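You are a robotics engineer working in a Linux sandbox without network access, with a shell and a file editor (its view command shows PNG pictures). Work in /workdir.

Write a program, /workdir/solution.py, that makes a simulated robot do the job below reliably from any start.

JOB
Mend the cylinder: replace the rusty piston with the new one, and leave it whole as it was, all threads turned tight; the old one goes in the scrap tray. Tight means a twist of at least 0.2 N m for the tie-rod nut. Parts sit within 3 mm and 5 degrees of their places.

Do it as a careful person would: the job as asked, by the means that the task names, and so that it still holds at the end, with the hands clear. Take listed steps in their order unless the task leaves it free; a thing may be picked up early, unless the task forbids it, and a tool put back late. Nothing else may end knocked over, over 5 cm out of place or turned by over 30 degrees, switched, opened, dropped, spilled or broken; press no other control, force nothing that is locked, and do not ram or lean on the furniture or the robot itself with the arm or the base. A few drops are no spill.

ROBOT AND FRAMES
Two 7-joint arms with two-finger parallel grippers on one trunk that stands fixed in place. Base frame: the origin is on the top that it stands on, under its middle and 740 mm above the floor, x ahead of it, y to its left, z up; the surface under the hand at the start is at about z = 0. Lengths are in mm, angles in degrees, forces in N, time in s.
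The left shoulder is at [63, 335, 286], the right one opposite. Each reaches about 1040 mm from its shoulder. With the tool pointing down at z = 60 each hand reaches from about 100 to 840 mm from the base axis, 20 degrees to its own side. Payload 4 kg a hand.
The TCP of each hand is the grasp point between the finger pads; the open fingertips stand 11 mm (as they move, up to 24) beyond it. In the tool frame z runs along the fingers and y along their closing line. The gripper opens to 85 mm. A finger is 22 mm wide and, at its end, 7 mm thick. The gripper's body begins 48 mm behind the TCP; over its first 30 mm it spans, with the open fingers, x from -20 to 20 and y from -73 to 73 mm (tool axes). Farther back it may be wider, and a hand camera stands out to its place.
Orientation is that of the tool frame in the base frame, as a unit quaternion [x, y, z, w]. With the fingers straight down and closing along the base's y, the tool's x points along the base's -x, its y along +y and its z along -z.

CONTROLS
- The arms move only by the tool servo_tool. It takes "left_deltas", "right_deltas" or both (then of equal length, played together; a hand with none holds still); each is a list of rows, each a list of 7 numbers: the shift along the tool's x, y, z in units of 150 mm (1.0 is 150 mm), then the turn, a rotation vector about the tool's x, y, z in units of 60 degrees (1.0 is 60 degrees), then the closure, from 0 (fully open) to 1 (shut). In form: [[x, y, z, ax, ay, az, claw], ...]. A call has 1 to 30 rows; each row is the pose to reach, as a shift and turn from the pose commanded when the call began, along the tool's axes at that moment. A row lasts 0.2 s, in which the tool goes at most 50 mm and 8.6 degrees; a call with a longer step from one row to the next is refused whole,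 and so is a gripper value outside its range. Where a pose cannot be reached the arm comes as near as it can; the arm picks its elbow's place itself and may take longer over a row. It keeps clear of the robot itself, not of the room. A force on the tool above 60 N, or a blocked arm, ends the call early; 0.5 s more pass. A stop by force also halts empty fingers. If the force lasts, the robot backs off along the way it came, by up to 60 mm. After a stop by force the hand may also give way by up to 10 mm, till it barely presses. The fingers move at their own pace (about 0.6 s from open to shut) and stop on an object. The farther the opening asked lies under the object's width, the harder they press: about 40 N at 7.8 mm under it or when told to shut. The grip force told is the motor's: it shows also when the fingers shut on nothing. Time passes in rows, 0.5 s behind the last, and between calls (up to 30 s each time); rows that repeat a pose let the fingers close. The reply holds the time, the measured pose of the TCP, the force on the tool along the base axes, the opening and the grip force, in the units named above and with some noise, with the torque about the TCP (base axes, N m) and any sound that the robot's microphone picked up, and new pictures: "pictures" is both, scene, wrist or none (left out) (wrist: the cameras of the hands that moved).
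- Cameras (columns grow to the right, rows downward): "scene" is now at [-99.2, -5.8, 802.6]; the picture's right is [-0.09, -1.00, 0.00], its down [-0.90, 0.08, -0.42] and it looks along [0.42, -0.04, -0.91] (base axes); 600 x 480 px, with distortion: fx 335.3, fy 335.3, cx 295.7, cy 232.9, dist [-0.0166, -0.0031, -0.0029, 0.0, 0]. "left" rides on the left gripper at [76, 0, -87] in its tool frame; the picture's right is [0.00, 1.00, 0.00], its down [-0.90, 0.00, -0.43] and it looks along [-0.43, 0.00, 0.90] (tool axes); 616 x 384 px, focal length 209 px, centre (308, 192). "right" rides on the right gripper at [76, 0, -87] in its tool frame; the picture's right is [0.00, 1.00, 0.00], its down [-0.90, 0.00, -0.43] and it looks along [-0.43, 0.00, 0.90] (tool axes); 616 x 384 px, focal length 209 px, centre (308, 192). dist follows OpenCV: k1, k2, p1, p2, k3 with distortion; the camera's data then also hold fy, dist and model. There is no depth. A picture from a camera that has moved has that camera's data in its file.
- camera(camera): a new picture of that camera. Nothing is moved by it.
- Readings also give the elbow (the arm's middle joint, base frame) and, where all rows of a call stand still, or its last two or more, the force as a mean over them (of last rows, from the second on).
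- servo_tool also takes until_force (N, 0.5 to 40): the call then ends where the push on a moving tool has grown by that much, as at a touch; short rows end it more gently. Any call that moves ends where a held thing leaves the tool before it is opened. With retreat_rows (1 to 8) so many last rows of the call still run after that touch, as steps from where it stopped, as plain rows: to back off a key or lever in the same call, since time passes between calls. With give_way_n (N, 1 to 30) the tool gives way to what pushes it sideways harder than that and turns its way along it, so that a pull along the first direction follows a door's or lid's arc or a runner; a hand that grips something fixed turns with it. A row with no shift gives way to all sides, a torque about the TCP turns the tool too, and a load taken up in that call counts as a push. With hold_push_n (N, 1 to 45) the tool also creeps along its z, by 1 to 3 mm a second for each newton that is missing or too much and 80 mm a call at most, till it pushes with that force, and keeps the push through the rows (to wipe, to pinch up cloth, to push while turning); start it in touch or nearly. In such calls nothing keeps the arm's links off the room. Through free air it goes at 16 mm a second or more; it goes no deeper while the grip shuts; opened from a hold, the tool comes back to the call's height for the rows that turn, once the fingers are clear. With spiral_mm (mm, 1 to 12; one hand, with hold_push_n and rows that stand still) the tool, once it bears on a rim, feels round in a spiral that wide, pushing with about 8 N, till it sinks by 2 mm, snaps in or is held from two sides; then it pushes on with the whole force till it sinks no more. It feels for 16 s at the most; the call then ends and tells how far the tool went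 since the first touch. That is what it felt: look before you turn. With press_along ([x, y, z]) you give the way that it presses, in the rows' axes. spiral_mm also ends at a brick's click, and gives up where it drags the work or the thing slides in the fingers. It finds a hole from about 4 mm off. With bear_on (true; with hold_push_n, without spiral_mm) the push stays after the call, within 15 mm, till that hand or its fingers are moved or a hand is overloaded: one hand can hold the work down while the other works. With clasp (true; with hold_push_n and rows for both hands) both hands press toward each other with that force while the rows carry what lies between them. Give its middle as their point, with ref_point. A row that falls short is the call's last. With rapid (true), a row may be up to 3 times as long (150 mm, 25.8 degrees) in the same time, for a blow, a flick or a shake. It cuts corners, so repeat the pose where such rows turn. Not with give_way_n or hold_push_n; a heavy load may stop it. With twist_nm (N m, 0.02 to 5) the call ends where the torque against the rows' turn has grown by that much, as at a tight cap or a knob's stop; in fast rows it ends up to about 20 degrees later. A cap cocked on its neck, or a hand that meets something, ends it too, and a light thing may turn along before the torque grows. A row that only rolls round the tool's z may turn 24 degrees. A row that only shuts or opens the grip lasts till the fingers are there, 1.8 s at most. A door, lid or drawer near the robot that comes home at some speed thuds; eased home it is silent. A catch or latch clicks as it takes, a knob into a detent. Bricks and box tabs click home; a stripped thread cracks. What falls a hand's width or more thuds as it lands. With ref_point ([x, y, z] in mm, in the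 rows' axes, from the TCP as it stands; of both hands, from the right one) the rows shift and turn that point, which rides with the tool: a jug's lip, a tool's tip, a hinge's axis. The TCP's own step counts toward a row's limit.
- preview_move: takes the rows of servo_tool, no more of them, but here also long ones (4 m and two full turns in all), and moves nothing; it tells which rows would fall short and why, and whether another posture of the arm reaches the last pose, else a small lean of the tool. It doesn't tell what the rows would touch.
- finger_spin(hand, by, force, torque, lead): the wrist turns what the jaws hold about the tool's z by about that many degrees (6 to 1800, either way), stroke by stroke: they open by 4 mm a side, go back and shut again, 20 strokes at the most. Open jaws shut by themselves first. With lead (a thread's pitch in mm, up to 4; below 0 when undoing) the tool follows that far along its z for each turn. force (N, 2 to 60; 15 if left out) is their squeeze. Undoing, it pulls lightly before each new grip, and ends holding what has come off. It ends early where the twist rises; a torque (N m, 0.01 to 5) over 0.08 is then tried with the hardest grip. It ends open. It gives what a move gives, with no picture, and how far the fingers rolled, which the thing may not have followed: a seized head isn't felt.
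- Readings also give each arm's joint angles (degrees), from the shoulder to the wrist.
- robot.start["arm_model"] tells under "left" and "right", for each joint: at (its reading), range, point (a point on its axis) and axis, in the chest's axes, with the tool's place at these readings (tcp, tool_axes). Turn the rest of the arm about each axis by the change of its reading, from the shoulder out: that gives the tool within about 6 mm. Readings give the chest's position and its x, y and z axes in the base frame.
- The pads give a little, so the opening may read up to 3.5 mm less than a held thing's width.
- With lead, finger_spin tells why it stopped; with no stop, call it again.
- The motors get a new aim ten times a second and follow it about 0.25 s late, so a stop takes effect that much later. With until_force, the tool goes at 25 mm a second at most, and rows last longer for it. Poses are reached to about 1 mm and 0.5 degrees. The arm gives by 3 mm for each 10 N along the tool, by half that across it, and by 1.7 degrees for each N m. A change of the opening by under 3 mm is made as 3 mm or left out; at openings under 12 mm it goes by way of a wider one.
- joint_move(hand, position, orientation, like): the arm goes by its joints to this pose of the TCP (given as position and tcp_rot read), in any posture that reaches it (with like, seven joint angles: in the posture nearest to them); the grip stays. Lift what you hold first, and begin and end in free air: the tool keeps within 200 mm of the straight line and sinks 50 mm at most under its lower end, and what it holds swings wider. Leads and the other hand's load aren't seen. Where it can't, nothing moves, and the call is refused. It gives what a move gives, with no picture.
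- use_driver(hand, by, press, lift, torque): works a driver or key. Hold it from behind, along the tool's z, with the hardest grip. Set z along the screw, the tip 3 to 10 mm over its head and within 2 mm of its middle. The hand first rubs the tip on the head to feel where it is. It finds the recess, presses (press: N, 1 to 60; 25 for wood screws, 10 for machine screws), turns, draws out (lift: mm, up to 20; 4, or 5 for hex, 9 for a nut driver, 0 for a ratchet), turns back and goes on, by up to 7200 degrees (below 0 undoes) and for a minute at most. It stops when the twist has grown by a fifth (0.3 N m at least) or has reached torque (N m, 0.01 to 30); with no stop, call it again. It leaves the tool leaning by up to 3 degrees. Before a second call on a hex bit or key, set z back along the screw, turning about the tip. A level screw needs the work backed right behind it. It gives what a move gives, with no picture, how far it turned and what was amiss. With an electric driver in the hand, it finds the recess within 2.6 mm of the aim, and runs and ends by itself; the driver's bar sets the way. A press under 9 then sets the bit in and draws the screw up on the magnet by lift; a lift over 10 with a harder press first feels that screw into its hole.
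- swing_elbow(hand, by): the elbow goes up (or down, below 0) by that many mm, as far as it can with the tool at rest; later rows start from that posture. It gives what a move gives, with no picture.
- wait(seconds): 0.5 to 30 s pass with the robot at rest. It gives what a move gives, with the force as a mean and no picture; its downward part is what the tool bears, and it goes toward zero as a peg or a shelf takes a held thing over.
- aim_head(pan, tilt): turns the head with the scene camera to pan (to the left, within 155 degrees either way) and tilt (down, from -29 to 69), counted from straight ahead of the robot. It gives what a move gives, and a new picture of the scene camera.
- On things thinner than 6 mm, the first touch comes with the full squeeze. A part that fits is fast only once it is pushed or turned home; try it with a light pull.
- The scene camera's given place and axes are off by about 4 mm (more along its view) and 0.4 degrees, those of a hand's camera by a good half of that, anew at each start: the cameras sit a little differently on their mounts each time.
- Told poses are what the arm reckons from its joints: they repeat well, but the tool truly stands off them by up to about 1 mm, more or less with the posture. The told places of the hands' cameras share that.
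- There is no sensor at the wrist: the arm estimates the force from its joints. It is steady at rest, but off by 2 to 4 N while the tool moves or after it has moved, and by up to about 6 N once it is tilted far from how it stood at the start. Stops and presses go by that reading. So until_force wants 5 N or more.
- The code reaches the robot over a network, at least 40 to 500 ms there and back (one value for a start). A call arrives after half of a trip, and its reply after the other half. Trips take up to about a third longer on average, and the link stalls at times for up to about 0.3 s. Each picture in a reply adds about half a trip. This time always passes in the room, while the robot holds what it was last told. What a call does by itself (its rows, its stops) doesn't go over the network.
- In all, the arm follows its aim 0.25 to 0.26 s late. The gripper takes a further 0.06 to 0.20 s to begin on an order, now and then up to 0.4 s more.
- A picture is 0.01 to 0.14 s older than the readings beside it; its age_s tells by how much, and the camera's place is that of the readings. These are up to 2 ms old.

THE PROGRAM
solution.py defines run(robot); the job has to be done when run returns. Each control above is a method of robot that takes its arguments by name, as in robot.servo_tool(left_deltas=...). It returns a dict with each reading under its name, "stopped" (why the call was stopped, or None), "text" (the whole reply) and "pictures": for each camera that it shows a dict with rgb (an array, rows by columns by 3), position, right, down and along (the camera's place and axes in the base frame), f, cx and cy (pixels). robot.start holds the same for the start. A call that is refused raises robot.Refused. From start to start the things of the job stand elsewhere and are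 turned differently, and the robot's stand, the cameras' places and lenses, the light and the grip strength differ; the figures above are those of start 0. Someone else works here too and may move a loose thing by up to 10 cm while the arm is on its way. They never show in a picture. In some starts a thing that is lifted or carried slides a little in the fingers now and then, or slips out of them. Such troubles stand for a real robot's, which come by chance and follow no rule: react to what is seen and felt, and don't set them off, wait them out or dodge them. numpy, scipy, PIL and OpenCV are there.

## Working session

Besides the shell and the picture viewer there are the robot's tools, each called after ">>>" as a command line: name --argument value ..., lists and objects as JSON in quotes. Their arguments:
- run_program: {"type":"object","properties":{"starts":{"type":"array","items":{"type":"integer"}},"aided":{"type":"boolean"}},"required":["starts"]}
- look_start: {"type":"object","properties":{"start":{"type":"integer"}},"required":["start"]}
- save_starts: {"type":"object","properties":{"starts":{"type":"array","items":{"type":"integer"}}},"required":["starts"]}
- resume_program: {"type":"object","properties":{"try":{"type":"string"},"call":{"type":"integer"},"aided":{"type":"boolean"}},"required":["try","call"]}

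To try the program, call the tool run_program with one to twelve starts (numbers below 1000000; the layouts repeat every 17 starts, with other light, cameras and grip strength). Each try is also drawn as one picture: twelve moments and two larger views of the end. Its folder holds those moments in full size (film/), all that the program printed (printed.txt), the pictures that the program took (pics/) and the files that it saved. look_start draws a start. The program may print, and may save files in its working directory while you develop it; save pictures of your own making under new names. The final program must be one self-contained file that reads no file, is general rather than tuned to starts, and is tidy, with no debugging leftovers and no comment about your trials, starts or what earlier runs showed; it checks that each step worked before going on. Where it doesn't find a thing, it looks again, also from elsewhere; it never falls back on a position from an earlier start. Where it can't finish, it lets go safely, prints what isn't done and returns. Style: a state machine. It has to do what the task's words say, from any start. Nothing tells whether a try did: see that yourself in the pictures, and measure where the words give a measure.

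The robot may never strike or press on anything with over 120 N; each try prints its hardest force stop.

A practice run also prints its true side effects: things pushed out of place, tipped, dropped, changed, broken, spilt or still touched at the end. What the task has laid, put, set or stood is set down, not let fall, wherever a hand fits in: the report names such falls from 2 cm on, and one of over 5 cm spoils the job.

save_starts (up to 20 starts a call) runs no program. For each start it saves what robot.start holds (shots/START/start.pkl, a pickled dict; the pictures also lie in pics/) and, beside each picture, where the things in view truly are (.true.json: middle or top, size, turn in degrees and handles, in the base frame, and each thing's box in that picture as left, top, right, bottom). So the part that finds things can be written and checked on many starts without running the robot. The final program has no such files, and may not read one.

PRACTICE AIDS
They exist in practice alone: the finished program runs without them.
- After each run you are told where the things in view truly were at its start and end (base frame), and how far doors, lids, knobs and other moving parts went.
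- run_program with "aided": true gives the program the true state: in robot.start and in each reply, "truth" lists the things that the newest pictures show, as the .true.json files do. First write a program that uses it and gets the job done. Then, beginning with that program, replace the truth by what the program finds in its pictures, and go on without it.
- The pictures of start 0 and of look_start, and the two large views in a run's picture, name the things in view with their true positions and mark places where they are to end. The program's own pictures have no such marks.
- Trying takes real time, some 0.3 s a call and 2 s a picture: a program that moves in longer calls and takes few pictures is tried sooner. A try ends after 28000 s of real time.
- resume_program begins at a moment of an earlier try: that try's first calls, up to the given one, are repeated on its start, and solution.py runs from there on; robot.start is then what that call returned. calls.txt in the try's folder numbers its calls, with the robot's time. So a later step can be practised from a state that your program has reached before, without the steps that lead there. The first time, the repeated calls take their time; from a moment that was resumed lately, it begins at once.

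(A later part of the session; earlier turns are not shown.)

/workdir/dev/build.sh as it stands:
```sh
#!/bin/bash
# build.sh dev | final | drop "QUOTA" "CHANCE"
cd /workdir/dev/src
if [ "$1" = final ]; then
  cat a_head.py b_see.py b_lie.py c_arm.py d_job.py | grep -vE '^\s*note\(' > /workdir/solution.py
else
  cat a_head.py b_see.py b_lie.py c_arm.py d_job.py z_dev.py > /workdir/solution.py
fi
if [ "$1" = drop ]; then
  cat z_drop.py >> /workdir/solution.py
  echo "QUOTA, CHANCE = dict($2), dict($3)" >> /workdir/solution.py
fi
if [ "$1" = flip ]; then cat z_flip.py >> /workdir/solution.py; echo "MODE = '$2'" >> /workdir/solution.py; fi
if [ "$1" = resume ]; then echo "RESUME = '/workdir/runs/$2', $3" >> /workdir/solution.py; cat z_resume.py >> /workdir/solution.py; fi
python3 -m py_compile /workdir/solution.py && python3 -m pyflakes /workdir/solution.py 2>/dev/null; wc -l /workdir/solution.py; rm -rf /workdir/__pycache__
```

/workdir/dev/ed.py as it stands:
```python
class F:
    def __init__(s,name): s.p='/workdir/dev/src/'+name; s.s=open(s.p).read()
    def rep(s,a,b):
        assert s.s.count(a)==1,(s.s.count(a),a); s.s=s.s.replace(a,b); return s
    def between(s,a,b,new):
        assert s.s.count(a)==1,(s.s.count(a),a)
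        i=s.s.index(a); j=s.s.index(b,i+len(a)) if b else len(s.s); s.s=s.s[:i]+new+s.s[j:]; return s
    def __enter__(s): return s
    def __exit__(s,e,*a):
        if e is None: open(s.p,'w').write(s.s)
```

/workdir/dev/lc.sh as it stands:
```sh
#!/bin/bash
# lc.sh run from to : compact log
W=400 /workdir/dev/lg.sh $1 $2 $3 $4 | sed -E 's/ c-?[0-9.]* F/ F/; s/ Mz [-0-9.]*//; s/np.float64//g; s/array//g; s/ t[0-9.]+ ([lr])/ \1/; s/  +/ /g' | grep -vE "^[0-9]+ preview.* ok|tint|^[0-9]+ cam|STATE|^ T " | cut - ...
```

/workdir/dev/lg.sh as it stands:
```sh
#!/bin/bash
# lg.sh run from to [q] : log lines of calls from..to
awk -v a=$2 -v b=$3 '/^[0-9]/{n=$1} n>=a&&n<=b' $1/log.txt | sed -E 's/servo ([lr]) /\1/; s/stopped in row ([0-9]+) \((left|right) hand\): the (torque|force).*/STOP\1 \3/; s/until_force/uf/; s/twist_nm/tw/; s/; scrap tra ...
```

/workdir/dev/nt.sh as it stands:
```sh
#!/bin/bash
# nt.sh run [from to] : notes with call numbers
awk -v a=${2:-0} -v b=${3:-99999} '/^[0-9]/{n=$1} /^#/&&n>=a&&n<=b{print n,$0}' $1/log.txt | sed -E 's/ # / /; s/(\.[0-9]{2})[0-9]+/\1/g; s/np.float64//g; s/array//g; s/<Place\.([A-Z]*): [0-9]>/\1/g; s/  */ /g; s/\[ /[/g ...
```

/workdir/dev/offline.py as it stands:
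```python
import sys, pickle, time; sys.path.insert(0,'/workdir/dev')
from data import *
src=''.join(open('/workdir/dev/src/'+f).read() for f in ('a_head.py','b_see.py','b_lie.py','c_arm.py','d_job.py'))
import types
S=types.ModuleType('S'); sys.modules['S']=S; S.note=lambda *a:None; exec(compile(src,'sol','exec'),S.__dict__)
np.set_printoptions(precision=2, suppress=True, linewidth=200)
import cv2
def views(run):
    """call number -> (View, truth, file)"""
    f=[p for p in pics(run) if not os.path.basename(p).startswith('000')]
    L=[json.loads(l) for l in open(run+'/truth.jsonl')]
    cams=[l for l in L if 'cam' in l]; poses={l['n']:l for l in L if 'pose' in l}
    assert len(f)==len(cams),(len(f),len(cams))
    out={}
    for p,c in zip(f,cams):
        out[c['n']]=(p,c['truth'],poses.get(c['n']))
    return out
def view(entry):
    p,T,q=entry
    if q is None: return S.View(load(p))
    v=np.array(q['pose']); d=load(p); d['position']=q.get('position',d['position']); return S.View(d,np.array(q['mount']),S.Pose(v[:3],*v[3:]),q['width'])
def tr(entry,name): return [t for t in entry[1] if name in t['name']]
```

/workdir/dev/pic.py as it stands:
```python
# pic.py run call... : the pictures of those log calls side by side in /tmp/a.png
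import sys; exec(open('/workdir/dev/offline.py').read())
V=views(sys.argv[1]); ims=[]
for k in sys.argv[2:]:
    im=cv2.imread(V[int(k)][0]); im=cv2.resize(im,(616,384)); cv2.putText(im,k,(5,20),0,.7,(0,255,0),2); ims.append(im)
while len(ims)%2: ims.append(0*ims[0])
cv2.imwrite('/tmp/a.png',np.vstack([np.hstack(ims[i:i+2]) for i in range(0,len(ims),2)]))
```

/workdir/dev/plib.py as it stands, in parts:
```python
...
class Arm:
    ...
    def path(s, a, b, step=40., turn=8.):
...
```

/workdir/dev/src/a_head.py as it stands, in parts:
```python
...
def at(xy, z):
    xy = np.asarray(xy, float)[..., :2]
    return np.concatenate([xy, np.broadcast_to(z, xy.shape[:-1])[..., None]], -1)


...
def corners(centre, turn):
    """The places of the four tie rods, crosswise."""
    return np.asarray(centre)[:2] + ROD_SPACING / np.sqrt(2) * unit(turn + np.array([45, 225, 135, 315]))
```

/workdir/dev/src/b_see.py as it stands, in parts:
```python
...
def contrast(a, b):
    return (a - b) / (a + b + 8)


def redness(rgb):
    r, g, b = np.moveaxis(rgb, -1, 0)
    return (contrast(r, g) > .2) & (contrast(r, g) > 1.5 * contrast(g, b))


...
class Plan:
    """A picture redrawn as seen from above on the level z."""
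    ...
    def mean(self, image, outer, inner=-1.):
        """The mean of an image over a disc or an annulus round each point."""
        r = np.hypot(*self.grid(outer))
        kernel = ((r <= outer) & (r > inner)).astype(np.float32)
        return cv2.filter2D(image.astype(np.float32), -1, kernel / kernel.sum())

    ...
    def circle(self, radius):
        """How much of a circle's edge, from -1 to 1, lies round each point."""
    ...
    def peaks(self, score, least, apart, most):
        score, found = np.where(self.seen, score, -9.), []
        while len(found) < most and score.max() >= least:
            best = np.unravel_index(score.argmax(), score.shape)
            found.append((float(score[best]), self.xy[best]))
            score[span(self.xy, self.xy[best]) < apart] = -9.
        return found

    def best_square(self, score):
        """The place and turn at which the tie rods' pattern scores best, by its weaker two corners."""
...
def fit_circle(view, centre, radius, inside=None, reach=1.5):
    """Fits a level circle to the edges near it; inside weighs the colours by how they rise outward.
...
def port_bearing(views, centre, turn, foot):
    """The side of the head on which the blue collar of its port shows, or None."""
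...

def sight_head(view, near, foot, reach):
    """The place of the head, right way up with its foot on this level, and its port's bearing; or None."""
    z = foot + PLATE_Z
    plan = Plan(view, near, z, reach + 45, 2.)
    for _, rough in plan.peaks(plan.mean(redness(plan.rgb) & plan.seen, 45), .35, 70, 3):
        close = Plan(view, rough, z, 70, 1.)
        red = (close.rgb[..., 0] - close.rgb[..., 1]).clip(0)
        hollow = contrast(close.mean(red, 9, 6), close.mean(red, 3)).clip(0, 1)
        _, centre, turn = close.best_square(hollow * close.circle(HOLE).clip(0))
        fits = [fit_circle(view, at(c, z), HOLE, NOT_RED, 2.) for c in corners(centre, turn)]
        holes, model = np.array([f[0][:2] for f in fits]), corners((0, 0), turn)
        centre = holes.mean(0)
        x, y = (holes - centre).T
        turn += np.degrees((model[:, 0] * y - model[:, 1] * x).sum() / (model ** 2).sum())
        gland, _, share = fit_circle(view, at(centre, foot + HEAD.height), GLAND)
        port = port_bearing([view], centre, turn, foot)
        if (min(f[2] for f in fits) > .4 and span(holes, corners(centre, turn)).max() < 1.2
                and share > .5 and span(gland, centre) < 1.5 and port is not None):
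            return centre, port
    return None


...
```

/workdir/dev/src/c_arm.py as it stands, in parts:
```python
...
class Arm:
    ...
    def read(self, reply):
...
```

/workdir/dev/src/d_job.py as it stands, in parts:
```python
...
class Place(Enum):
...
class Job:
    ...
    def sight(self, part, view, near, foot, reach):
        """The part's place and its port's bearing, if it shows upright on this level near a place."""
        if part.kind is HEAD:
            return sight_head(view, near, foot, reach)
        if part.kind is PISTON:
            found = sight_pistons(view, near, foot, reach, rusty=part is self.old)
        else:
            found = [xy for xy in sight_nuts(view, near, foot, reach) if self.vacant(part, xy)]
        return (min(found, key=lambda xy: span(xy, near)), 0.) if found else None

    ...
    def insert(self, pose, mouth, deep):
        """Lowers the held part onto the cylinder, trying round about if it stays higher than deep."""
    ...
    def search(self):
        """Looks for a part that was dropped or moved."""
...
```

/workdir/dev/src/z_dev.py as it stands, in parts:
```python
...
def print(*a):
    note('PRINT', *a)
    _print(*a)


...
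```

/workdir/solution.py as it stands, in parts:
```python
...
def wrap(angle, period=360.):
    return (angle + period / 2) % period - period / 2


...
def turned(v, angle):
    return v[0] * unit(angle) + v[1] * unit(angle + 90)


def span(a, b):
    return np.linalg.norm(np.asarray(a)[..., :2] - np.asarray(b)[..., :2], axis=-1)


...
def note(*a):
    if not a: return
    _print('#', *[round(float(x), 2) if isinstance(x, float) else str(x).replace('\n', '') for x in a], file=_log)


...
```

```bash
cd /workdir; dev/build.sh final >/dev/null; n=$(grep -n "out of reach" runs/054_start421/log.txt | grep PRINT | head -1 | cut -d: -f1); sed -n "$((n-32)),$((n+75))p" runs/054_start421/log.txt | cut -c1-190 | awk '{k=$2" "$5" "$6} {print}' | head -110
```

```text
214 t551.7 servo l until_force=7.0 n=18 o=15 p 275.7 198.9 21.7 h8.7 t-0.1 c0.0 F -0.4 1.2 1.4 Mz 0.07 w 25.2 39.5 q 169 -40 128 143 75 32 -116 stopped in row 9 (left hand): the force  
215 t552.9 servo l  n=2 o=35 p 275.7 198.9 21.7 h8.7 t-0.1 c0.0 F -0.3 0.9 0.4 Mz 0.08 w 34.8 0.0 q 169 -40 128 143 75 32 -116  
216 t553.9 servo l  n=2 o=35 p 275.6 198.5 53.2 h8.7 t-0.0 c0.0 F -0.9 0.8 0.7 Mz -0.15 w 34.8 0.1 q 163 -36 119 141 62 35 -105  
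# STATE REMOVE_HEAD
217 preview l  n=11 o=52 SHORT left hand would fall short: row 6, 7, 8, 9, 10, 11 (row 6: joint 1 at its end (1 is at the shoulder); short by 44.0 mm and 11.0 degrees; another postu
218 preview l  n=11 o=52 SHORT left hand would fall short: row 6, 7, 8, 9, 10, 11 (row 6: joint 1 at its end (1 is at the shoulder); short by 43.0 mm and 1.0 degrees; another postur
219 preview l  n=17 o=52 SHORT left hand would fall short: row 9, 10, 11, 12, 13, 14, 15, 16, 17 (row 9: joint 1 at its end (1 is at the shoulder); short by 30.0 mm and 15.0 degrees
220 preview l  n=11 o=52 SHORT left hand would fall short: row 6, 7, 8, 9, 10, 11 (row 6: joint 1 at its end (1 is at the shoulder); short by 43.0 mm and 9.0 degrees; another postur
221 preview l  n=11 o=52 SHORT left hand would fall short: row 6, 7, 8, 9, 10, 11 (row 6: joint 1 at its end (1 is at the shoulder); short by 55.0 mm and 14.0 degrees; another postu
222 preview l  n=11 o=52 SHORT left hand would fall short: row 6, 7, 8, 9, 10, 11 (row 6: joint 1 at its end (1 is at the shoulder); short by 27.0 mm and 7.0 degrees; another postur
223 preview l  n=11 o=52 SHORT left hand would fall short: row 6, 7, 8, 9, 10, 11 (row 6: joint 1 at its end (1 is at the shoulder); short by 52.0 mm and 2.0 degrees; another postur
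224 preview l  n=17 o=52 SHORT left hand would fall short: row 8, 9, 10, 11, 12, 13, 14, 15, 16, 17 (row 8: joint 1 at its end (1 is at the shoulder); short by 23.0 mm and 11.0 degr
225 preview l  n=17 o=52 SHORT left hand would fall short: row 10, 11, 12, 13, 14, 15, 16, 17 (row 10: joint 1 at its end (1 is at the shoulder); short by 23.0 mm and 10.0 degrees; 
226 preview l  n=11 o=52 SHORT left hand would fall short: row 5, 6, 7, 8, 9, 10, 11 (row 5: joint 1 at its end (1 is at the shoulder); short by 9.0 mm and 3.0 degrees; another post
227 preview l  n=11 o=52 SHORT left hand would fall short: row 6, 7, 8, 9, 10, 11 (row 6: joint 1 at its end (1 is at the shoulder); short by 9.0 mm and 3.0 degrees; another posture
228 preview l  n=11 o=52 SHORT left hand would fall short: row 6, 7, 8, 9, 10, 11 (row 6: joint 1 at its end (1 is at the shoulder); short by 10.0 mm and 2.0 degrees; another postur
229 preview l  n=11 o=52 SHORT left hand would fall short: row 5, 6, 7, 8, 9, 10, 11 (row 5: joint 1 at its end (1 is at the shoulder); short by 11.0 mm and 2.0 degrees; another pos
230 preview l  n=11 o=52 SHORT left hand would fall short: row 5, 6, 7, 8, 9, 10, 11 (row 5: joint 1 at its end (1 is at the shoulder); short by 6.0 mm and 0.0 degrees; another post
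231 preview l  n=17 o=52 SHORT left hand would fall short: row 7, 8, 9, 10, 11, 12, 13, 14, 15, 16, 17 (row 7: joint 1 at its end (1 is at the shoulder); short by 8.0 mm and 4.0 deg
232 preview l  n=11 o=52 SHORT left hand would fall short: row 5, 6, 7, 8, 9, 10, 11 (row 5: joint 1 at its end (1 is at the shoulder); short by 16.0 mm and 4.0 degrees; another pos
233 preview l  n=11 o=52 SHORT left hand would fall short: row 7, 8, 9, 10, 11 (row 7: joint 1 at its end (1 is at the shoulder); short by 43.0 mm and 11.0 degrees; another posture 
234 preview l  n=11 o=52 SHORT left hand would fall short: row 7, 8, 9, 10, 11 (row 7: joint 1 at its end (1 is at the shoulder); short by 27.0 mm and 6.0 degrees; another posture o
235 preview l  n=11 o=52 SHORT left hand would fall short: row 5, 6, 7, 8, 9, 10, 11 (row 5: joint 1 at its end (1 is at the shoulder); short by 25.0 mm and 6.0 degrees; another pos
236 preview l  n=11 o=52 SHORT left hand would fall short: row 5, 6, 7, 8, 9, 10, 11 (row 5: joint 1 at its end (1 is at the shoulder); short by 14.0 mm and 1.0 degrees; another pos
237 preview l  n=17 o=52 SHORT left hand would fall short: row 7, 8, 9, 10, 11, 12, 13, 14, 15, 16, 17 (row 7: joint 1 at its end (1 is at the shoulder); short by 18.0 mm and 9.0 de
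238 preview l  n=11 o=52 SHORT left hand would fall short: row 6, 7, 8, 9, 10, 11 (row 6: joint 1 at its end (1 is at the shoulder); short by 35.0 mm and 2.0 degrees; another postur
239 preview l  n=11 o=52 SHORT left hand would fall short: row 8, 9, 10, 11 (row 8: joint 1, 7 at its end (1 is at the shoulder); short by 32.0 mm and 6.0 degrees; another posture o
240 preview l  n=11 o=52 SHORT left hand would fall short: row 5, 6, 7, 8, 9, 10, 11 (row 5: joint 1 at its end (1 is at the shoulder); short by 36.0 mm and 8.0 degrees; another pos
241 preview l  n=17 o=52 SHORT left hand would fall short: row 11, 12, 13, 14, 15, 16, 17 (row 11: joint 1 at its end (1 is at the shoulder); short by 16.0 mm and 8.0 degrees; anoth
242 preview l  n=11 o=52 SHORT left hand would fall short: row 6, 7, 8, 9, 10, 11 (row 6: joint 1 at its end (1 is at the shoulder); short by 31.0 mm and 2.0 degrees; another postur
243 preview l  n=17 o=52 SHORT left hand would fall short: row 12, 13, 14, 15, 16, 17 (row 12: joint 1 at its end (1 is at the shoulder); short by 17.0 mm and 8.0 degrees; another p
244 preview l  n=11 o=52 SHORT left hand would fall short: row 6, 7, 8, 9, 10, 11 (row 6: joint 1 at its end (1 is at the shoulder); short by 26.0 mm and 2.0 degrees; another postur
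# PRINT remove_head: the head is out of reach
245 t557.4 servo l  n=2 o=44 p 275.5 198.5 52.9 h8.7 t-0.1 c0.0 F -0.8 1.2 0.8 Mz -0.18 w 43.9 0.0 q 163 -36 119 141 62 36 -105  
246 t559.1 servo l  n=6 o=44 p 275.9 198.8 170.3 h8.7 t0.1 c-0.0 F -0.5 -0.2 1.1 Mz -0.16 w 43.9 0.0 q 135 -27 83 131 33 56 -81  
# STATE REMOVE_HEAD
247 preview l  n=10 o=52 SHORT left hand would fall short: row 5, 6, 7, 8, 9, 10 (row 5: joint 1 at its end (1 is at the shoulder); short by 44.0 mm and 11.0 degrees; another postur
248 preview l  n=10 o=52 SHORT left hand would fall short: row 5, 6, 7, 8, 9, 10 (row 5: joint 1 at its end (1 is at the shoulder); short by 43.0 mm and 2.0 degrees; another posture
249 preview l  n=16 o=52 SHORT left hand would fall short: row 8, 9, 10, 11, 12, 13, 14, 15, 16 (row 8: joint 1 at its end (1 is at the shoulder); short by 29.0 mm and 15.0 degrees;
250 preview l  n=10 o=52 SHORT left hand would fall short: row 5, 6, 7, 8, 9, 10 (row 5: joint 1 at its end (1 is at the shoulder); short by 43.0 mm and 9.0 degrees; another posture
251 preview l  n=10 o=52 SHORT left hand would fall short: row 5, 6, 7, 8, 9, 10 (row 5: joint 1 at its end (1 is at the shoulder); short by 55.0 mm and 14.0 degrees; another postur
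252 preview l  n=10 o=52 SHORT left hand would fall short: row 5, 6, 7, 8, 9, 10 (row 5: joint 1 at its end (1 is at the shoulder); short by 27.0 mm and 7.0 degrees; another posture
253 preview l  n=10 o=52 SHORT left hand would fall short: row 5, 6, 7, 8, 9, 10 (row 5: joint 1 at its end (1 is at the shoulder); short by 52.0 mm and 2.0 degrees; another posture
254 preview l  n=16 o=52 SHORT left hand would fall short: row 7, 8, 9, 10, 11, 12, 13, 14, 15, 16 (row 7: joint 1 at its end (1 is at the shoulder); short by 23.0 mm and 12.0 degre
255 preview l  n=16 o=52 SHORT left hand would fall short: row 9, 10, 11, 12, 13, 14, 15, 16 (row 9: joint 1 at its end (1 is at the shoulder); short by 23.0 mm and 11.0 degrees; an
256 preview l  n=10 o=52 SHORT left hand would fall short: row 4, 5, 6, 7, 8, 9, 10 (row 4: joint 1 at its end (1 is at the shoulder); short by 9.0 mm and 3.0 degrees; another postu
257 preview l  n=10 o=52 SHORT left hand would fall short: row 5, 6, 7, 8, 9, 10 (row 5: joint 1 at its end (1 is at the shoulder); short by 9.0 mm and 3.0 degrees; another posture 
258 preview l  n=10 o=52 SHORT left hand would fall short: row 5, 6, 7, 8, 9, 10 (row 5: joint 1 at its end (1 is at the shoulder); short by 10.0 mm and 2.0 degrees; another posture
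259 preview l  n=10 o=52 SHORT left hand would fall short: row 4, 5, 6, 7, 8, 9, 10 (row 4: joint 1 at its end (1 is at the shoulder); short by 11.0 mm and 2.0 degrees; another post
260 preview l  n=10 o=52 SHORT left hand would fall short: row 4, 5, 6, 7, 8, 9, 10 (row 4: joint 1 at its end (1 is at the shoulder); short by 6.0 mm and 0.0 degrees; another postu
261 preview l  n=16 o=52 SHORT left hand would fall short: row 6, 7, 8, 9, 10, 11, 12, 13, 14, 15, 16 (row 6: joint 1 at its end (1 is at the shoulder); short by 7.0 mm and 4.0 degr
262 preview l  n=10 o=52 SHORT left hand would fall short: row 4, 5, 6, 7, 8, 9, 10 (row 4: joint 1 at its end (1 is at the shoulder); short by 16.0 mm and 4.0 degrees; another post
263 preview l  n=10 o=52 SHORT left hand would fall short: row 6, 7, 8, 9, 10 (row 6: joint 1 at its end (1 is at the shoulder); short by 44.0 mm and 11.0 degrees; another posture o
264 preview l  n=10 o=52 SHORT left hand would fall short: row 6, 7, 8, 9, 10 (row 6: joint 1 at its end (1 is at the shoulder); short by 29.0 mm and 6.0 degrees; another posture of
265 preview l  n=10 o=52 SHORT left hand would fall short: row 4, 5, 6, 7, 8, 9, 10 (row 4: joint 1 at its end (1 is at the shoulder); short by 25.0 mm and 6.0 degrees; another post
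266 preview l  n=10 o=52 SHORT left hand would fall short: row 4, 5, 6, 7, 8, 9, 10 (row 4: joint 1 at its end (1 is at the shoulder); short by 14.0 mm and 1.0 degrees; another post
267 preview l  n=16 o=52 SHORT left hand would fall short: row 6, 7, 8, 9, 10, 11, 12, 13, 14, 15, 16 (row 6: joint 1 at its end (1 is at the shoulder); short by 17.0 mm and 9.0 deg
268 preview l  n=10 o=52 SHORT left hand would fall short: row 5, 6, 7, 8, 9, 10 (row 5: joint 1 at its end (1 is at the shoulder); short by 35.0 mm and 2.0 degrees; another posture
269 preview l  n=10 o=52 SHORT left hand would fall short: row 4, 5, 6, 7, 8, 9, 10 (row 4: joint 1 at its end (1 is at the shoulder); short by 37.0 mm and 9.0 degrees; another post
270 preview l  n=10 o=52 SHORT left hand would fall short: row 7, 8, 9, 10 (row 7: joint 1, 7 at its end (1 is at the shoulder); short by 32.0 mm and 6.0 degrees; another posture of
271 preview l  n=16 o=52 SHORT left hand would fall short: row 10, 11, 12, 13, 14, 15, 16 (row 10: joint 1 at its end (1 is at the shoulder); short by 16.0 mm and 8.0 degrees; anoth
272 preview l  n=10 o=52 SHORT left hand would fall short: row 5, 6, 7, 8, 9, 10 (row 5: joint 1 at its end (1 is at the shoulder); short by 31.0 mm and 2.0 degrees; another posture
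273 preview l  n=16 o=52 SHORT left hand would fall short: row 11, 12, 13, 14, 15, 16 (row 11: joint 1 at its end (1 is at the shoulder); short by 17.0 mm and 8.0 degrees; another p
274 preview l  n=10 o=52 SHORT left hand would fall short: row 5, 6, 7, 8, 9, 10 (row 5: joint 1 at its end (1 is at the shoulder); short by 26.0 mm and 2.0 degrees; another posture
# PRINT remove_head: the head is out of reach
275 t562.6 servo l  n=2 o=53 p 275.9 198.8 170.1 h8.7 t-0.1 c0.0 F -0.8 -0.2 1.1 Mz -0.13 w 52.8 0.1 q 136 -27 83 131 33 57 -81  
276 t563.4 servo l  n=1 o=53 p 275.9 198.9 170.1 h8.7 t-0.1 c0.0 F -0.6 -0.1 1.1 Mz -0.12 w 52.8 0.1 q 136 -27 83 131 33 57 -81  
277 preview l  n=8 o=85 ok
278 t568.2 servo l  n=17 o=85 p 280.2 540.7 388.8 h0.3 t-0.2 c0.0 F -0.9 0.1 0.1 Mz -0.1 w 84.8 0.0 q 69 -37 61 91 33 106 -4  
279 t574.0 joint l  p 281.0 540.3 388.7 h0.1 t-0.3 c0.1 F -1.0 0.0 0.7 Mz -0.11 w 84.8 0.0 q -35 -1 7 90 0 91 43  
# STATE REMOVE_HEAD
280 preview l  n=19 o=52 ok
281 preview l  n=23 o=52 ok
282 preview l  n=18 o=45 ok
# way plain [ 204.43 -160.87  170.    -89.93    0.      0.  ]
283 t580.9 servo l  n=30 o=45 p 197.4 -131.2 300.8 h-89.5 t0.0 c0.2 F -0.3 -0.1 0.0 Mz -0.11 w 44.7 0.2 q 52 28 -35 73 16 83 2  
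284 t582.8 servo l  n=6 o=45 p 207.8 -161.7 136.6 h-89.4 t-0.0 c0.0 F -0.7 2.0 -0.2 Mz -0.06 w 44.7 0.1 q 54 40 -32 85 23 61 -2  
285 t583.7 servo l  n=1 o=45 p 203.9 -160.5 134.7 h-90.2 t0.1 c0.1 F -1.2 0.9 0.0 Mz 0.04 w 44.7 0.1 q 54 40 -32 86 23 60 -2  
286 t584.5 servo l  n=1 o=45 p 204.0 -160.6 134.7 h-90.2 t0.2 c0.0 F -1.3 0.6 -0.3 Mz 0.04 w 44.7 0.0 q 54 40 -32 86 23 60 -2  
287 t586.3 servo l until_force=9 n=6 o=45 p 204.3 -160.8 104.9 h-90.2 t-0.0 c0.0 F -0.1 0.6 0.4 Mz 0.09 w 44.7 0.0 q 55 42 -31 87 25 56 -3  
288 t587.7 servo l  n=2 o=22 p 204.2 -160.9 105.0 h-90.2 t0.0 c-0.2 F -1.3 0.6 1.0 Mz 0.01 w 32.0 40.4 q 55 42 -31 87 24 56 -3  
289 t591.4 servo l until_force=20 n=12 o=22 p 204.5 -160.4 164.7 h-90.2 t-0.0 c0.0 F -1.3 1.5 -2.6 Mz -0.1 w 32.0 40.6 q 54 38 -33 83 22 64 0  
290 t592.2 servo l  n=1 o=22 p 203.7 -160.8 179.0 h-90.2 t-0.0 c0.0 F -2.2 0.3 -2.3 Mz -0.16 w 32.0 40.7 q 54 37 -33 82 21 66 0  
291 preview l  n=7 o=22 ok
# way plain [ -11.57 -196.87  179.5   -17.74    0.      0.  ]
292 t595.5 servo l  n=12 o=22 p -11.1 -196.9 179.2 h-17.6 t0.2 c0.0 F -1.0 0.1 -2.8 Mz -0.12 w 32.0 40.8 q 89 36 -14 77 9 66 -87  
293 t597.2 servo l  n=6 o=22 p -11.2 -197.1 76.2 h-17.5 t0.2 c0.0 F -0.9 0.7 -2.7 Mz 0.11 w 32.0 41.0 q 89 43 -14 85 12 52 -90  
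294 t599.2 servo l until_force=9 n=7 o=22 p -11.2 -196.9 45.3 h-17.6 t0.2 c0.1 F -1.6 0.4 -2.9 Mz 0.09 w 32.0 41.1 q 89 46 -13 86 13 48 -90  
295 t601.9 servo l until_force=7.0 n=23 o=22 p -11.4 -197.0 30.9 h-17.6 t0.2 c0.0 F -1.0 0.7 -1.5 Mz 0.01 w 32.0 40.6 q 90 47 -13 87 13 46 -90 stopped in row 11 (left hand): the force 
296 t603.1 servo l  n=2 o=42 p -11.4 -197.0 31.0 h-17.6 t0.2 c0.0 F -0.9 0.7 0.6 Mz -0.02 w 42.4 0.1 q 90 47 -13 87 13 46 -90  
297 t604.1 servo l  n=2 o=42 p -11.5 -197.1 60.9 h-17.6 t0.2 c-0.1 F -0.7 0.5 -0.3 Mz -0.16 w 42.4 0.2 q 89 45 -13 86 12 50 -90  
# STATE SCRAP_PISTON
298 preview l  n=9 o=36 ok
299 preview l  n=12 o=36 ok
300 preview l  n=7 o=36 ok
# way plain [ 204.43 -160.87  170.    -73.6     0.      0.  ]
301 t608.0 servo l  n=15 o=36 p 204.8 -160.8 154.8 h-73.9 t-0.1 c-0.2 F -0.7 1.2 -0.6 Mz -0.06 w 36.4 0.1 q 56 38 -29 84 19 63 -15  
302 t610.9 servo l until_force=9 n=12 o=36 p 204.9 -161.5 96.2 h-73.7 t-0.1 c-0.1 F 0.0 1.0 0.9 Mz 0.06 w 36.4 0.0 q 57 42 -27 88 22 54 -17  
303 t612.3 servo l  n=2 o=6 p 204.6 -161.7 96.6 h-73.7 t-0.1 c-0.1 F -0.9 0.4 1.2 Mz 0.07 w 16.1 42.6 q 57 42 -27 88 22 54 -17  
304 t616.1 servo l until_force=20 n=16 o=6 p 204.8 -161.0 175.5 h-73.7 t-0.1 c-0.1 F -1.1 0.9 -3.3 Mz -0.28 w 16.1 42.8 q 56 36 -29 82 18 65 -14  
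305 t617.1 servo l  n=2 o=6 p 205.0 -160.9 214.8 h-73.7 t-0.1 c-0.1 F 0.5 -0.2 -3.3 Mz -0.11 w 16.1 43.0 q 55 34 -30 78 17 71 -13  
306 preview l  n=6 o=6 ok
# way plain [161.56  64.65 215.   -69.06   0.     0.  ]
307 t619.5 servo l  n=9 o=6 p 161.6 64.2 215.0 h-69.1 t0.1 c-0.2 F -0.6 0.5 -3.2 Mz -0.14 w 16.1 42.6 q 37 4 -33 119 2 57 -2  
308 camera camera=left
  T new 215,-356,50 y-142.0 t0; head -13,-204,18 y-17.0 t0; nut 72,-126,14 y-173.0 t0; nut 324,235,14 y179.0 t0; nut 323,161,14 y157.0 t0; nut 277,199,14 y-80.0 t0; rusty 161,65,198 y-85.0 t
# tray depth 80.82
309 preview l  n=3 o=6 ok
```

```bash
cd /workdir; W=230 dev/nt.sh runs/054_start430 | grep -v "way plain" | sed -n '/FIT_HEAD/,/FIT_NUT/p' | head -40; grep -E "^  T" runs/054_start430/log.txt | grep -o "head [^;]*" | uniq -c | head -20
```

```text
277 STATE FIT_HEAD
284 PRINT fit_head: the head is not where it was
286 STATE SEARCH
295 examine [339.77 -327.81] 3 [(([339.35, -327.55]), -99.70, 0.0, BENCH), (([339.14, -327.85]), -99.61, 0.0, BENCH), (([339.33, -327.77]), -99.75, 0.0, BENCH)]
295 STATE FIT_HEAD
302 PRINT fit_head: the head is not where it was
307 STATE SEARCH
316 examine [339.45 -327.68] 3 [(([339.23, -327.75]), -99.60, 0.0, BENCH), (([339.65, -327.68]), -99.65, 0.0, BENCH), (([339.35, -327.48]), -99.83, 0.0, BENCH)]
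316 STATE RETRIEVE
318 righting 0.0 0.0 [339.44 -327.72 31.5 90 0 0 ] [337.98 -328.85 31.5 -119.76 0 0 ]
329 way 3 [337.98 -328.85 300 -119.76 0 0 ]
336 STATE SEARCH
340 way 4 [258.37 -329.48 170.09 -49.83 -5.99 0.02]
345 examine [338.28 -329.71] 3 [(([339.22, -328.91]), 49.93, 0.0, BENCH), (([338.57, -329.07]), 49.79, 0.0, BENCH), (([338.42, -328.62]), 49.83, 0.0, BENCH)]
345 STATE FIT_HEAD
348 way 4 [258.68 -329.39 170.1 -14.92 -0.01 -0.16]
361 hold [[0.47 0.32] [0.44 0.37]]
369 STATE FIT_NUT
      9 head 247,-161,92 y-90.0 t0
     14 head 338,-335,18 y-10.0 t0
      5 head 343,-324,18 y140.0 t0
      1 head 247,-160,166 y-90.0 t0
     22 head 247,-160,92 y-90.0 t0
```

```bash
cd /workdir; dev/lc.sh runs/054_start430 277 303 2>/dev/null | grep -v preview | cut -c1-150 | head -30; grep -n "camera" runs/054_start430/log.txt | awk -F'[: ]' '$2>=277 && $2<=303 {print $2}' | tr '\n' ' '; python3 dev/pic.py runs/054_start430 284 302
```

```text
277 r n=3 o=26 p 253.3 -160.7 155.4 h41.1 t-0.1 F -0.3 -0.2 -0.7 w 25.8 0 
# way plain [ 339.14 -328.17 170. 80.24 0. 0. ]
281 r n=11 o=52 p 339.3 -328.1 126.1 h80 t-0.2 F 1.2 -0.9 0.8 w 52.1 0.1 
283 r n=2 o=52 p 338.9 -327.5 65 h80.5 t-0.1 F -0.9 -1.4 0.3 w 52.1 0.1 
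# PRINT fit_head: the head is not where it was
285 r n=2 o=61 p 339.1 -327.5 65.4 h80.5 t-0 F -1.1 -1.8 0 w 61.2 0 
286 r n=6 o=61 p 339.5 -327.9 169.5 h80.5 t-0 F -1 -1.3 -0.7 w 61.2 0.1 
# way plain [ 339.77 -327.81 170. -99.55 12. 0. ]
288 r n=27 o=66 p 339.4 -327.9 170.3 h-99.6 t11.9 F 0 -2.2 -1.2 w 66.1 0 
# way plain [ 339.77 -327.81 170. 30.45 0. 0. ]
291 r n=20 o=66 p 340.3 -327.5 169.8 h30.4 t0.2 F -0.7 -2.7 0.1 w 66.1 0 
# way plain [ 339.77 -327.81 170. 100.45 0. 0. ]
294 r n=12 o=66 p 339.9 -327.9 169.7 h100.6 t-0.2 F 0.9 0 1.2 w 66.1 0.1 
# examine [ 339.77 -327.81] 3 [(([ 339.35, -327.55]), -99.70644711287883, 0, <Place.BENCH: 2>), (([ 339.14, -327.85]), -99.61326189938404, 0, <Place.B
# way plain [ 339.24 -327.7 170. 80.29 0. 0. ]
299 r n=6 o=52 p 338.9 -327.2 126.6 h80.3 t0.1 F 0.1 -1.3 1 w 52.1 0 
301 r n=2 o=52 p 339.4 -328.3 65.1 h80.3 t-0.1 F 0.4 -0.9 0.4 w 52.1 0.1 
# PRINT fit_head: the head is not where it was
303 r n=2 o=61 p 339.6 -328.5 65.4 h80.3 t-0.2 F 0.4 -1.1 0.5 w 61.2 0 
282 284 289 292 295 300 302 
```

View /tmp/a.png

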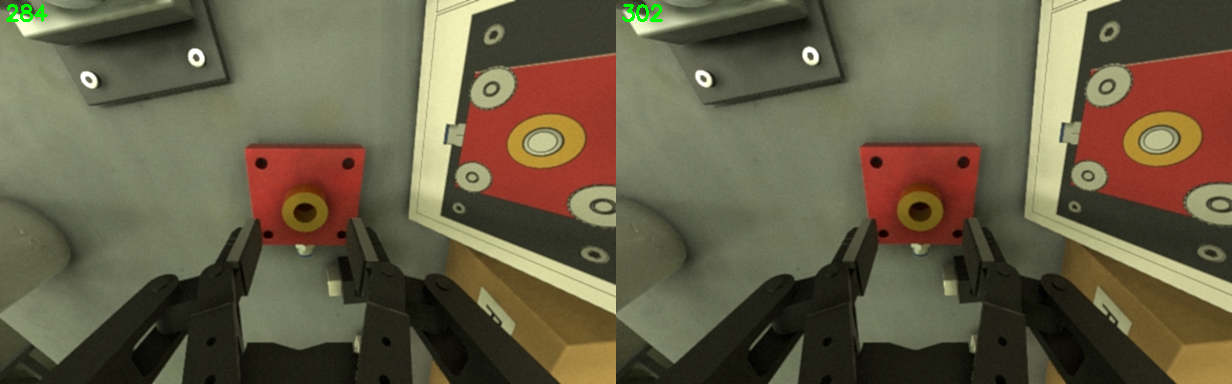

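```bash
cd /workdir/dev; cat offline.py | head -50; cat > /tmp/t1.py <<'E'
import sys; sys.path.insert(0,'/workdir/dev')
from offline import *
V=views('/workdir/runs/054_start430')
for k in (282,284,300,302):
    v=view(V[k]); near=np.array([339.3,-327.7]); z=S.PLATE_Z
    plan=S.Plan(v,near,z,155,2.)
    for _,rough in plan.peaks(plan.mean(S.redness(plan.rgb)&plan.seen,45),.35,70,3):
        close=S.Plan(v,rough,z,70,1.)
        red=(close.rgb[...,0]-close.rgb[...,1]).clip(0)
        hollow=S.contrast(close.mean(red,9,6),close.mean(red,3)).clip(0,1)
        _,centre,turn=close.best_square(hollow*close.circle(S.HOLE).clip(0))
        fits=[S.fit_circle(v,S.at(c,z),S.HOLE,S.NOT_RED,2.) for c in S.corners(centre,turn)]
        gl=S.fit_circle(v,S.at(centre,36),S.GLAND)
        print(k,centre.round(1),turn,[round(f[2],2) for f in fits],round(gl[2],2),S.port_bearing([v],centre,turn,0.))
E
python3 /tmp/t1.py
```

```text
import sys, pickle, time; sys.path.insert(0,'/workdir/dev')
from data import *
src=''.join(open('/workdir/dev/src/'+f).read() for f in ('a_head.py','b_see.py','b_lie.py','c_arm.py','d_job.py'))
import types
S=types.ModuleType('S'); sys.modules['S']=S; S.note=lambda *a:None; exec(compile(src,'sol','exec'),S.__dict__)
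np.set_printoptions(precision=2, suppress=True, linewidth=200)
import cv2
def views(run):
    """call number -> (View, truth, file)"""
    f=[p for p in pics(run) if not os.path.basename(p).startswith('000')]
    L=[json.loads(l) for l in open(run+'/truth.jsonl')]
    cams=[l for l in L if 'cam' in l]; poses={l['n']:l for l in L if 'pose' in l}
    assert len(f)==len(cams),(len(f),len(cams))
    out={}
    for p,c in zip(f,cams):
        out[c['n']]=(p,c['truth'],poses.get(c['n']))
    return out
def view(entry):
    p,T,q=entry
    if q is None: return S.View(load(p))
    v=np.array(q['pose']); d=load(p); d['position']=q.get('position',d['position']); return S.View(d,np.array(q['mount']),S.Pose(v[:3],*v[3:]),q['width'])
def tr(entry,name): return [t for t in entry[1] if name in t['name']]
282 [ 340.3 -327.7] 79.5 [1.0, 0.83, 0.9, 0.98] 1.0 -100.5
282 [ 498.3 -302.7] 72.0 [0.0, 0.31, 0.27, 0.12] 0.17 None
284 [ 340.3 -326.7] 79.5 [1.0, 0.54, 0.75, 1.0] 0.98 None
284 [ 490.3 -294.7] 21.0 [0.12, 0.29, 0.38, 0.19] 0.35 None
300 [ 339.3 -327.7] 79.5 [0.98, 0.98, 0.96, 1.0] 1.0 -100.5
300 [ 498.3 -302.7] 70.5 [0.0, 0.35, 0.27, 0.12] 0.21 None
302 [ 339.3 -327.7] 79.5 [1.0, 0.52, 0.77, 0.98] 1.0 None
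302 [ 490.3 -294.7] 21.0 [0.1, 0.23, 0.38, 0.19] 0.25 None
```

```bash
cd /workdir; python3 - <<'E'
import glob,re,numpy as np,collections
cnt=collections.Counter(); n=0
for f in sorted(glob.glob('runs/0*/log.txt')):
    b=int(f.split('/')[1][:3])
    if b not in (32,33,34,35,36,40,49,54): continue
    L=open(f).read().split('\n'); n+=1
    for i,l in enumerate(L):
        if l.startswith('# PRINT') and 'mended' not in l:
            key=l[8:]
            m=re.search(r'the (\w+ )?(\w+) is not where it was',l)
            if m:
                name={'piston':(m[1] or '').strip()}.get(m[2],m[2])
                T=next((x for x in L[i::-1] if x.startswith('  T')),'')
                p=next(re.search(r' p (\S+) (\S+) (\S+)',x) for x in L[i::-1] if ' p ' in x and 'servo' in x)
                xy=np.array([float(p[1]),float(p[2])])
                d=[np.linalg.norm(np.array(q.split(','),float)[:2]-xy) for q in re.findall(name+r' (\S+) y\S+ t0\b',T)]
                still=bool(d) and min(d)<10
                key+=' [unmoved]' if still else ' [moved]'
                if still: print(f.split('/')[1],key,p[3],round(min(d)))
            cnt[key]+=1
print(n); [print(v,k) for k,v in cnt.most_common()]
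E
```

```text
054_start430 fit_head: the head is not where it was [unmoved] 65.0 8
054_start430 fit_head: the head is not where it was [unmoved] 65.1 7
60
12 fit_piston: the new piston has slid in the fingers
10 retrieve: the fingers met something on the way to the nut
9 search: the nut is not to be found
6 _fit_nut_logged: the part has slipped out of the fingers
5 _fit_nut_logged: the nut has slid in the fingers
4 fit_head: the head is not where it was [moved]
3 remove_nut: the part has slipped out of the fingers
3 retrieve: the fingers missed the nut
3 _fit_nut_logged: the nut is not where it was [moved]
2 Not done: SEARCH
2 _fit_nut_logged: the arm falls short
2 fit_piston: the fingers missed the new piston
2 retrieve: the part has slipped out of the fingers
2 fit_head: the head has slid in the fingers
2 remove_head: the head is out of reach
2 fit_head: the head is not where it was [unmoved]
1 scrap_piston: the part has slipped out of the fingers
1 retrieve: something is in the way of the rusty piston, or it hangs low
1 recover: stopped in row 1 (left hand): the force on the tool passed its limit at 60 N (the readings are from after the stop); the commanded pose is now the measured one
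1 recover: the part has slipped out of the fingers
1 fit_piston: the new piston is not where it was [moved]
1 retrieve: something is in the way of the nut, or it hangs low
1 _fit_nut_logged: the nut is out of reach
1 fit_head: the arm falls short
1 _fit_nut_logged: the fingers missed the nut
1 remove_nut: something is in the way of the nut, or it hangs low
1 _inspect_checked: a nut does not show on its seat
1 fit_head: the part has slipped out of the fingers
```

```bash
cd /workdir/dev; rm -rf src_bak6; cp -r src src_bak6; python3 - <<'E'
exec(open('/workdir/dev/ed.py').read())
with F('b_see.py') as f:
    f.rep('''def sight_head(view, near, foot, reach):
    """The place of the head, right way up with its foot on this level, and its port's bearing; or None."""
''','''def sight_head(view, near, foot, reach, last_port):
    """The place of the head, right way up with its foot on this level, and its port's bearing; or None.
    The port may be hidden if its last bearing is known and the head has neither moved nor turned."""
''')
    f.rep('''        port = port_bearing([view], centre, turn, foot)
        if (min(''','''        port = port_bearing([view], centre, turn, foot)
        if port is None and last_port is not None and span(centre, near) + abs(wrap(turn - last_port, 90)) < 3:
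            port = last_port + wrap(turn - last_port, 90)
        if (min(''')
with F('d_job.py') as f:
    f.rep("return sight_head(view, near, foot, reach)","return sight_head(view, near, foot, reach, None if part.place is Place.LOST else part.port)")
E
grep -n "sight_head\|self.sight(" src/*.py | cut -c1-150; cat > /tmp/t1.py <<'E'
import sys; sys.path.insert(0,'/workdir/dev')
from offline import *
V=views('/workdir/runs/054_start430')
for a,b in ((282,284),(300,302)):
    s=S.sight_head(view(V[a]),np.array([339.3,-327.7]),0.,110,None)
    print(s, '|', S.sight_head(view(V[b]),s[0],0.,110,s[1]), '| no hint', S.sight_head(view(V[b]),s[0],0.,110,None), '| moved', S.sight_head(view(V[b]),s[0]+6,0.,110,s[1]))
E
python3 /tmp/t1.py; ./build.sh final; awk 'length>120' ../solution.py; grep -c "note(" ../solution.py; md5sum ../solution.py; cp ../solution.py final_055.py
```

```text
src/b_see.py:267:def sight_head(view, near, foot, reach, last_port):
src/d_job.py:329:            return sight_head(view, near, foot, reach, None if part.place is Place.LOST else part.port)
src/d_job.py:338:        seen = self.sight(part, self.arm.look(), part.xy, part.foot, 110)
src/d_job.py:349:        seen = self.sight(part, view, near, ROD_TOP - 2 if kind is NUT else kind.seat, reach)
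src/d_job.py:354:            seen = self.sight(part, view, near, foot, reach)
(array([ 339.77, -327.82]), -99.69569603571409) | (array([ 339.56, -327.33]), np.float64(-99.67114168474825)) | no hint None | moved None
(array([ 339.45, -327.7 ]), -99.71221911452619) | (array([ 339.42, -327.74]), np.float64(-99.5555500512815)) | no hint None | moved None
1752 /workdir/solution.py
0
cc5e41eb65d75066159f5f147d44f891  ../solution.py
```

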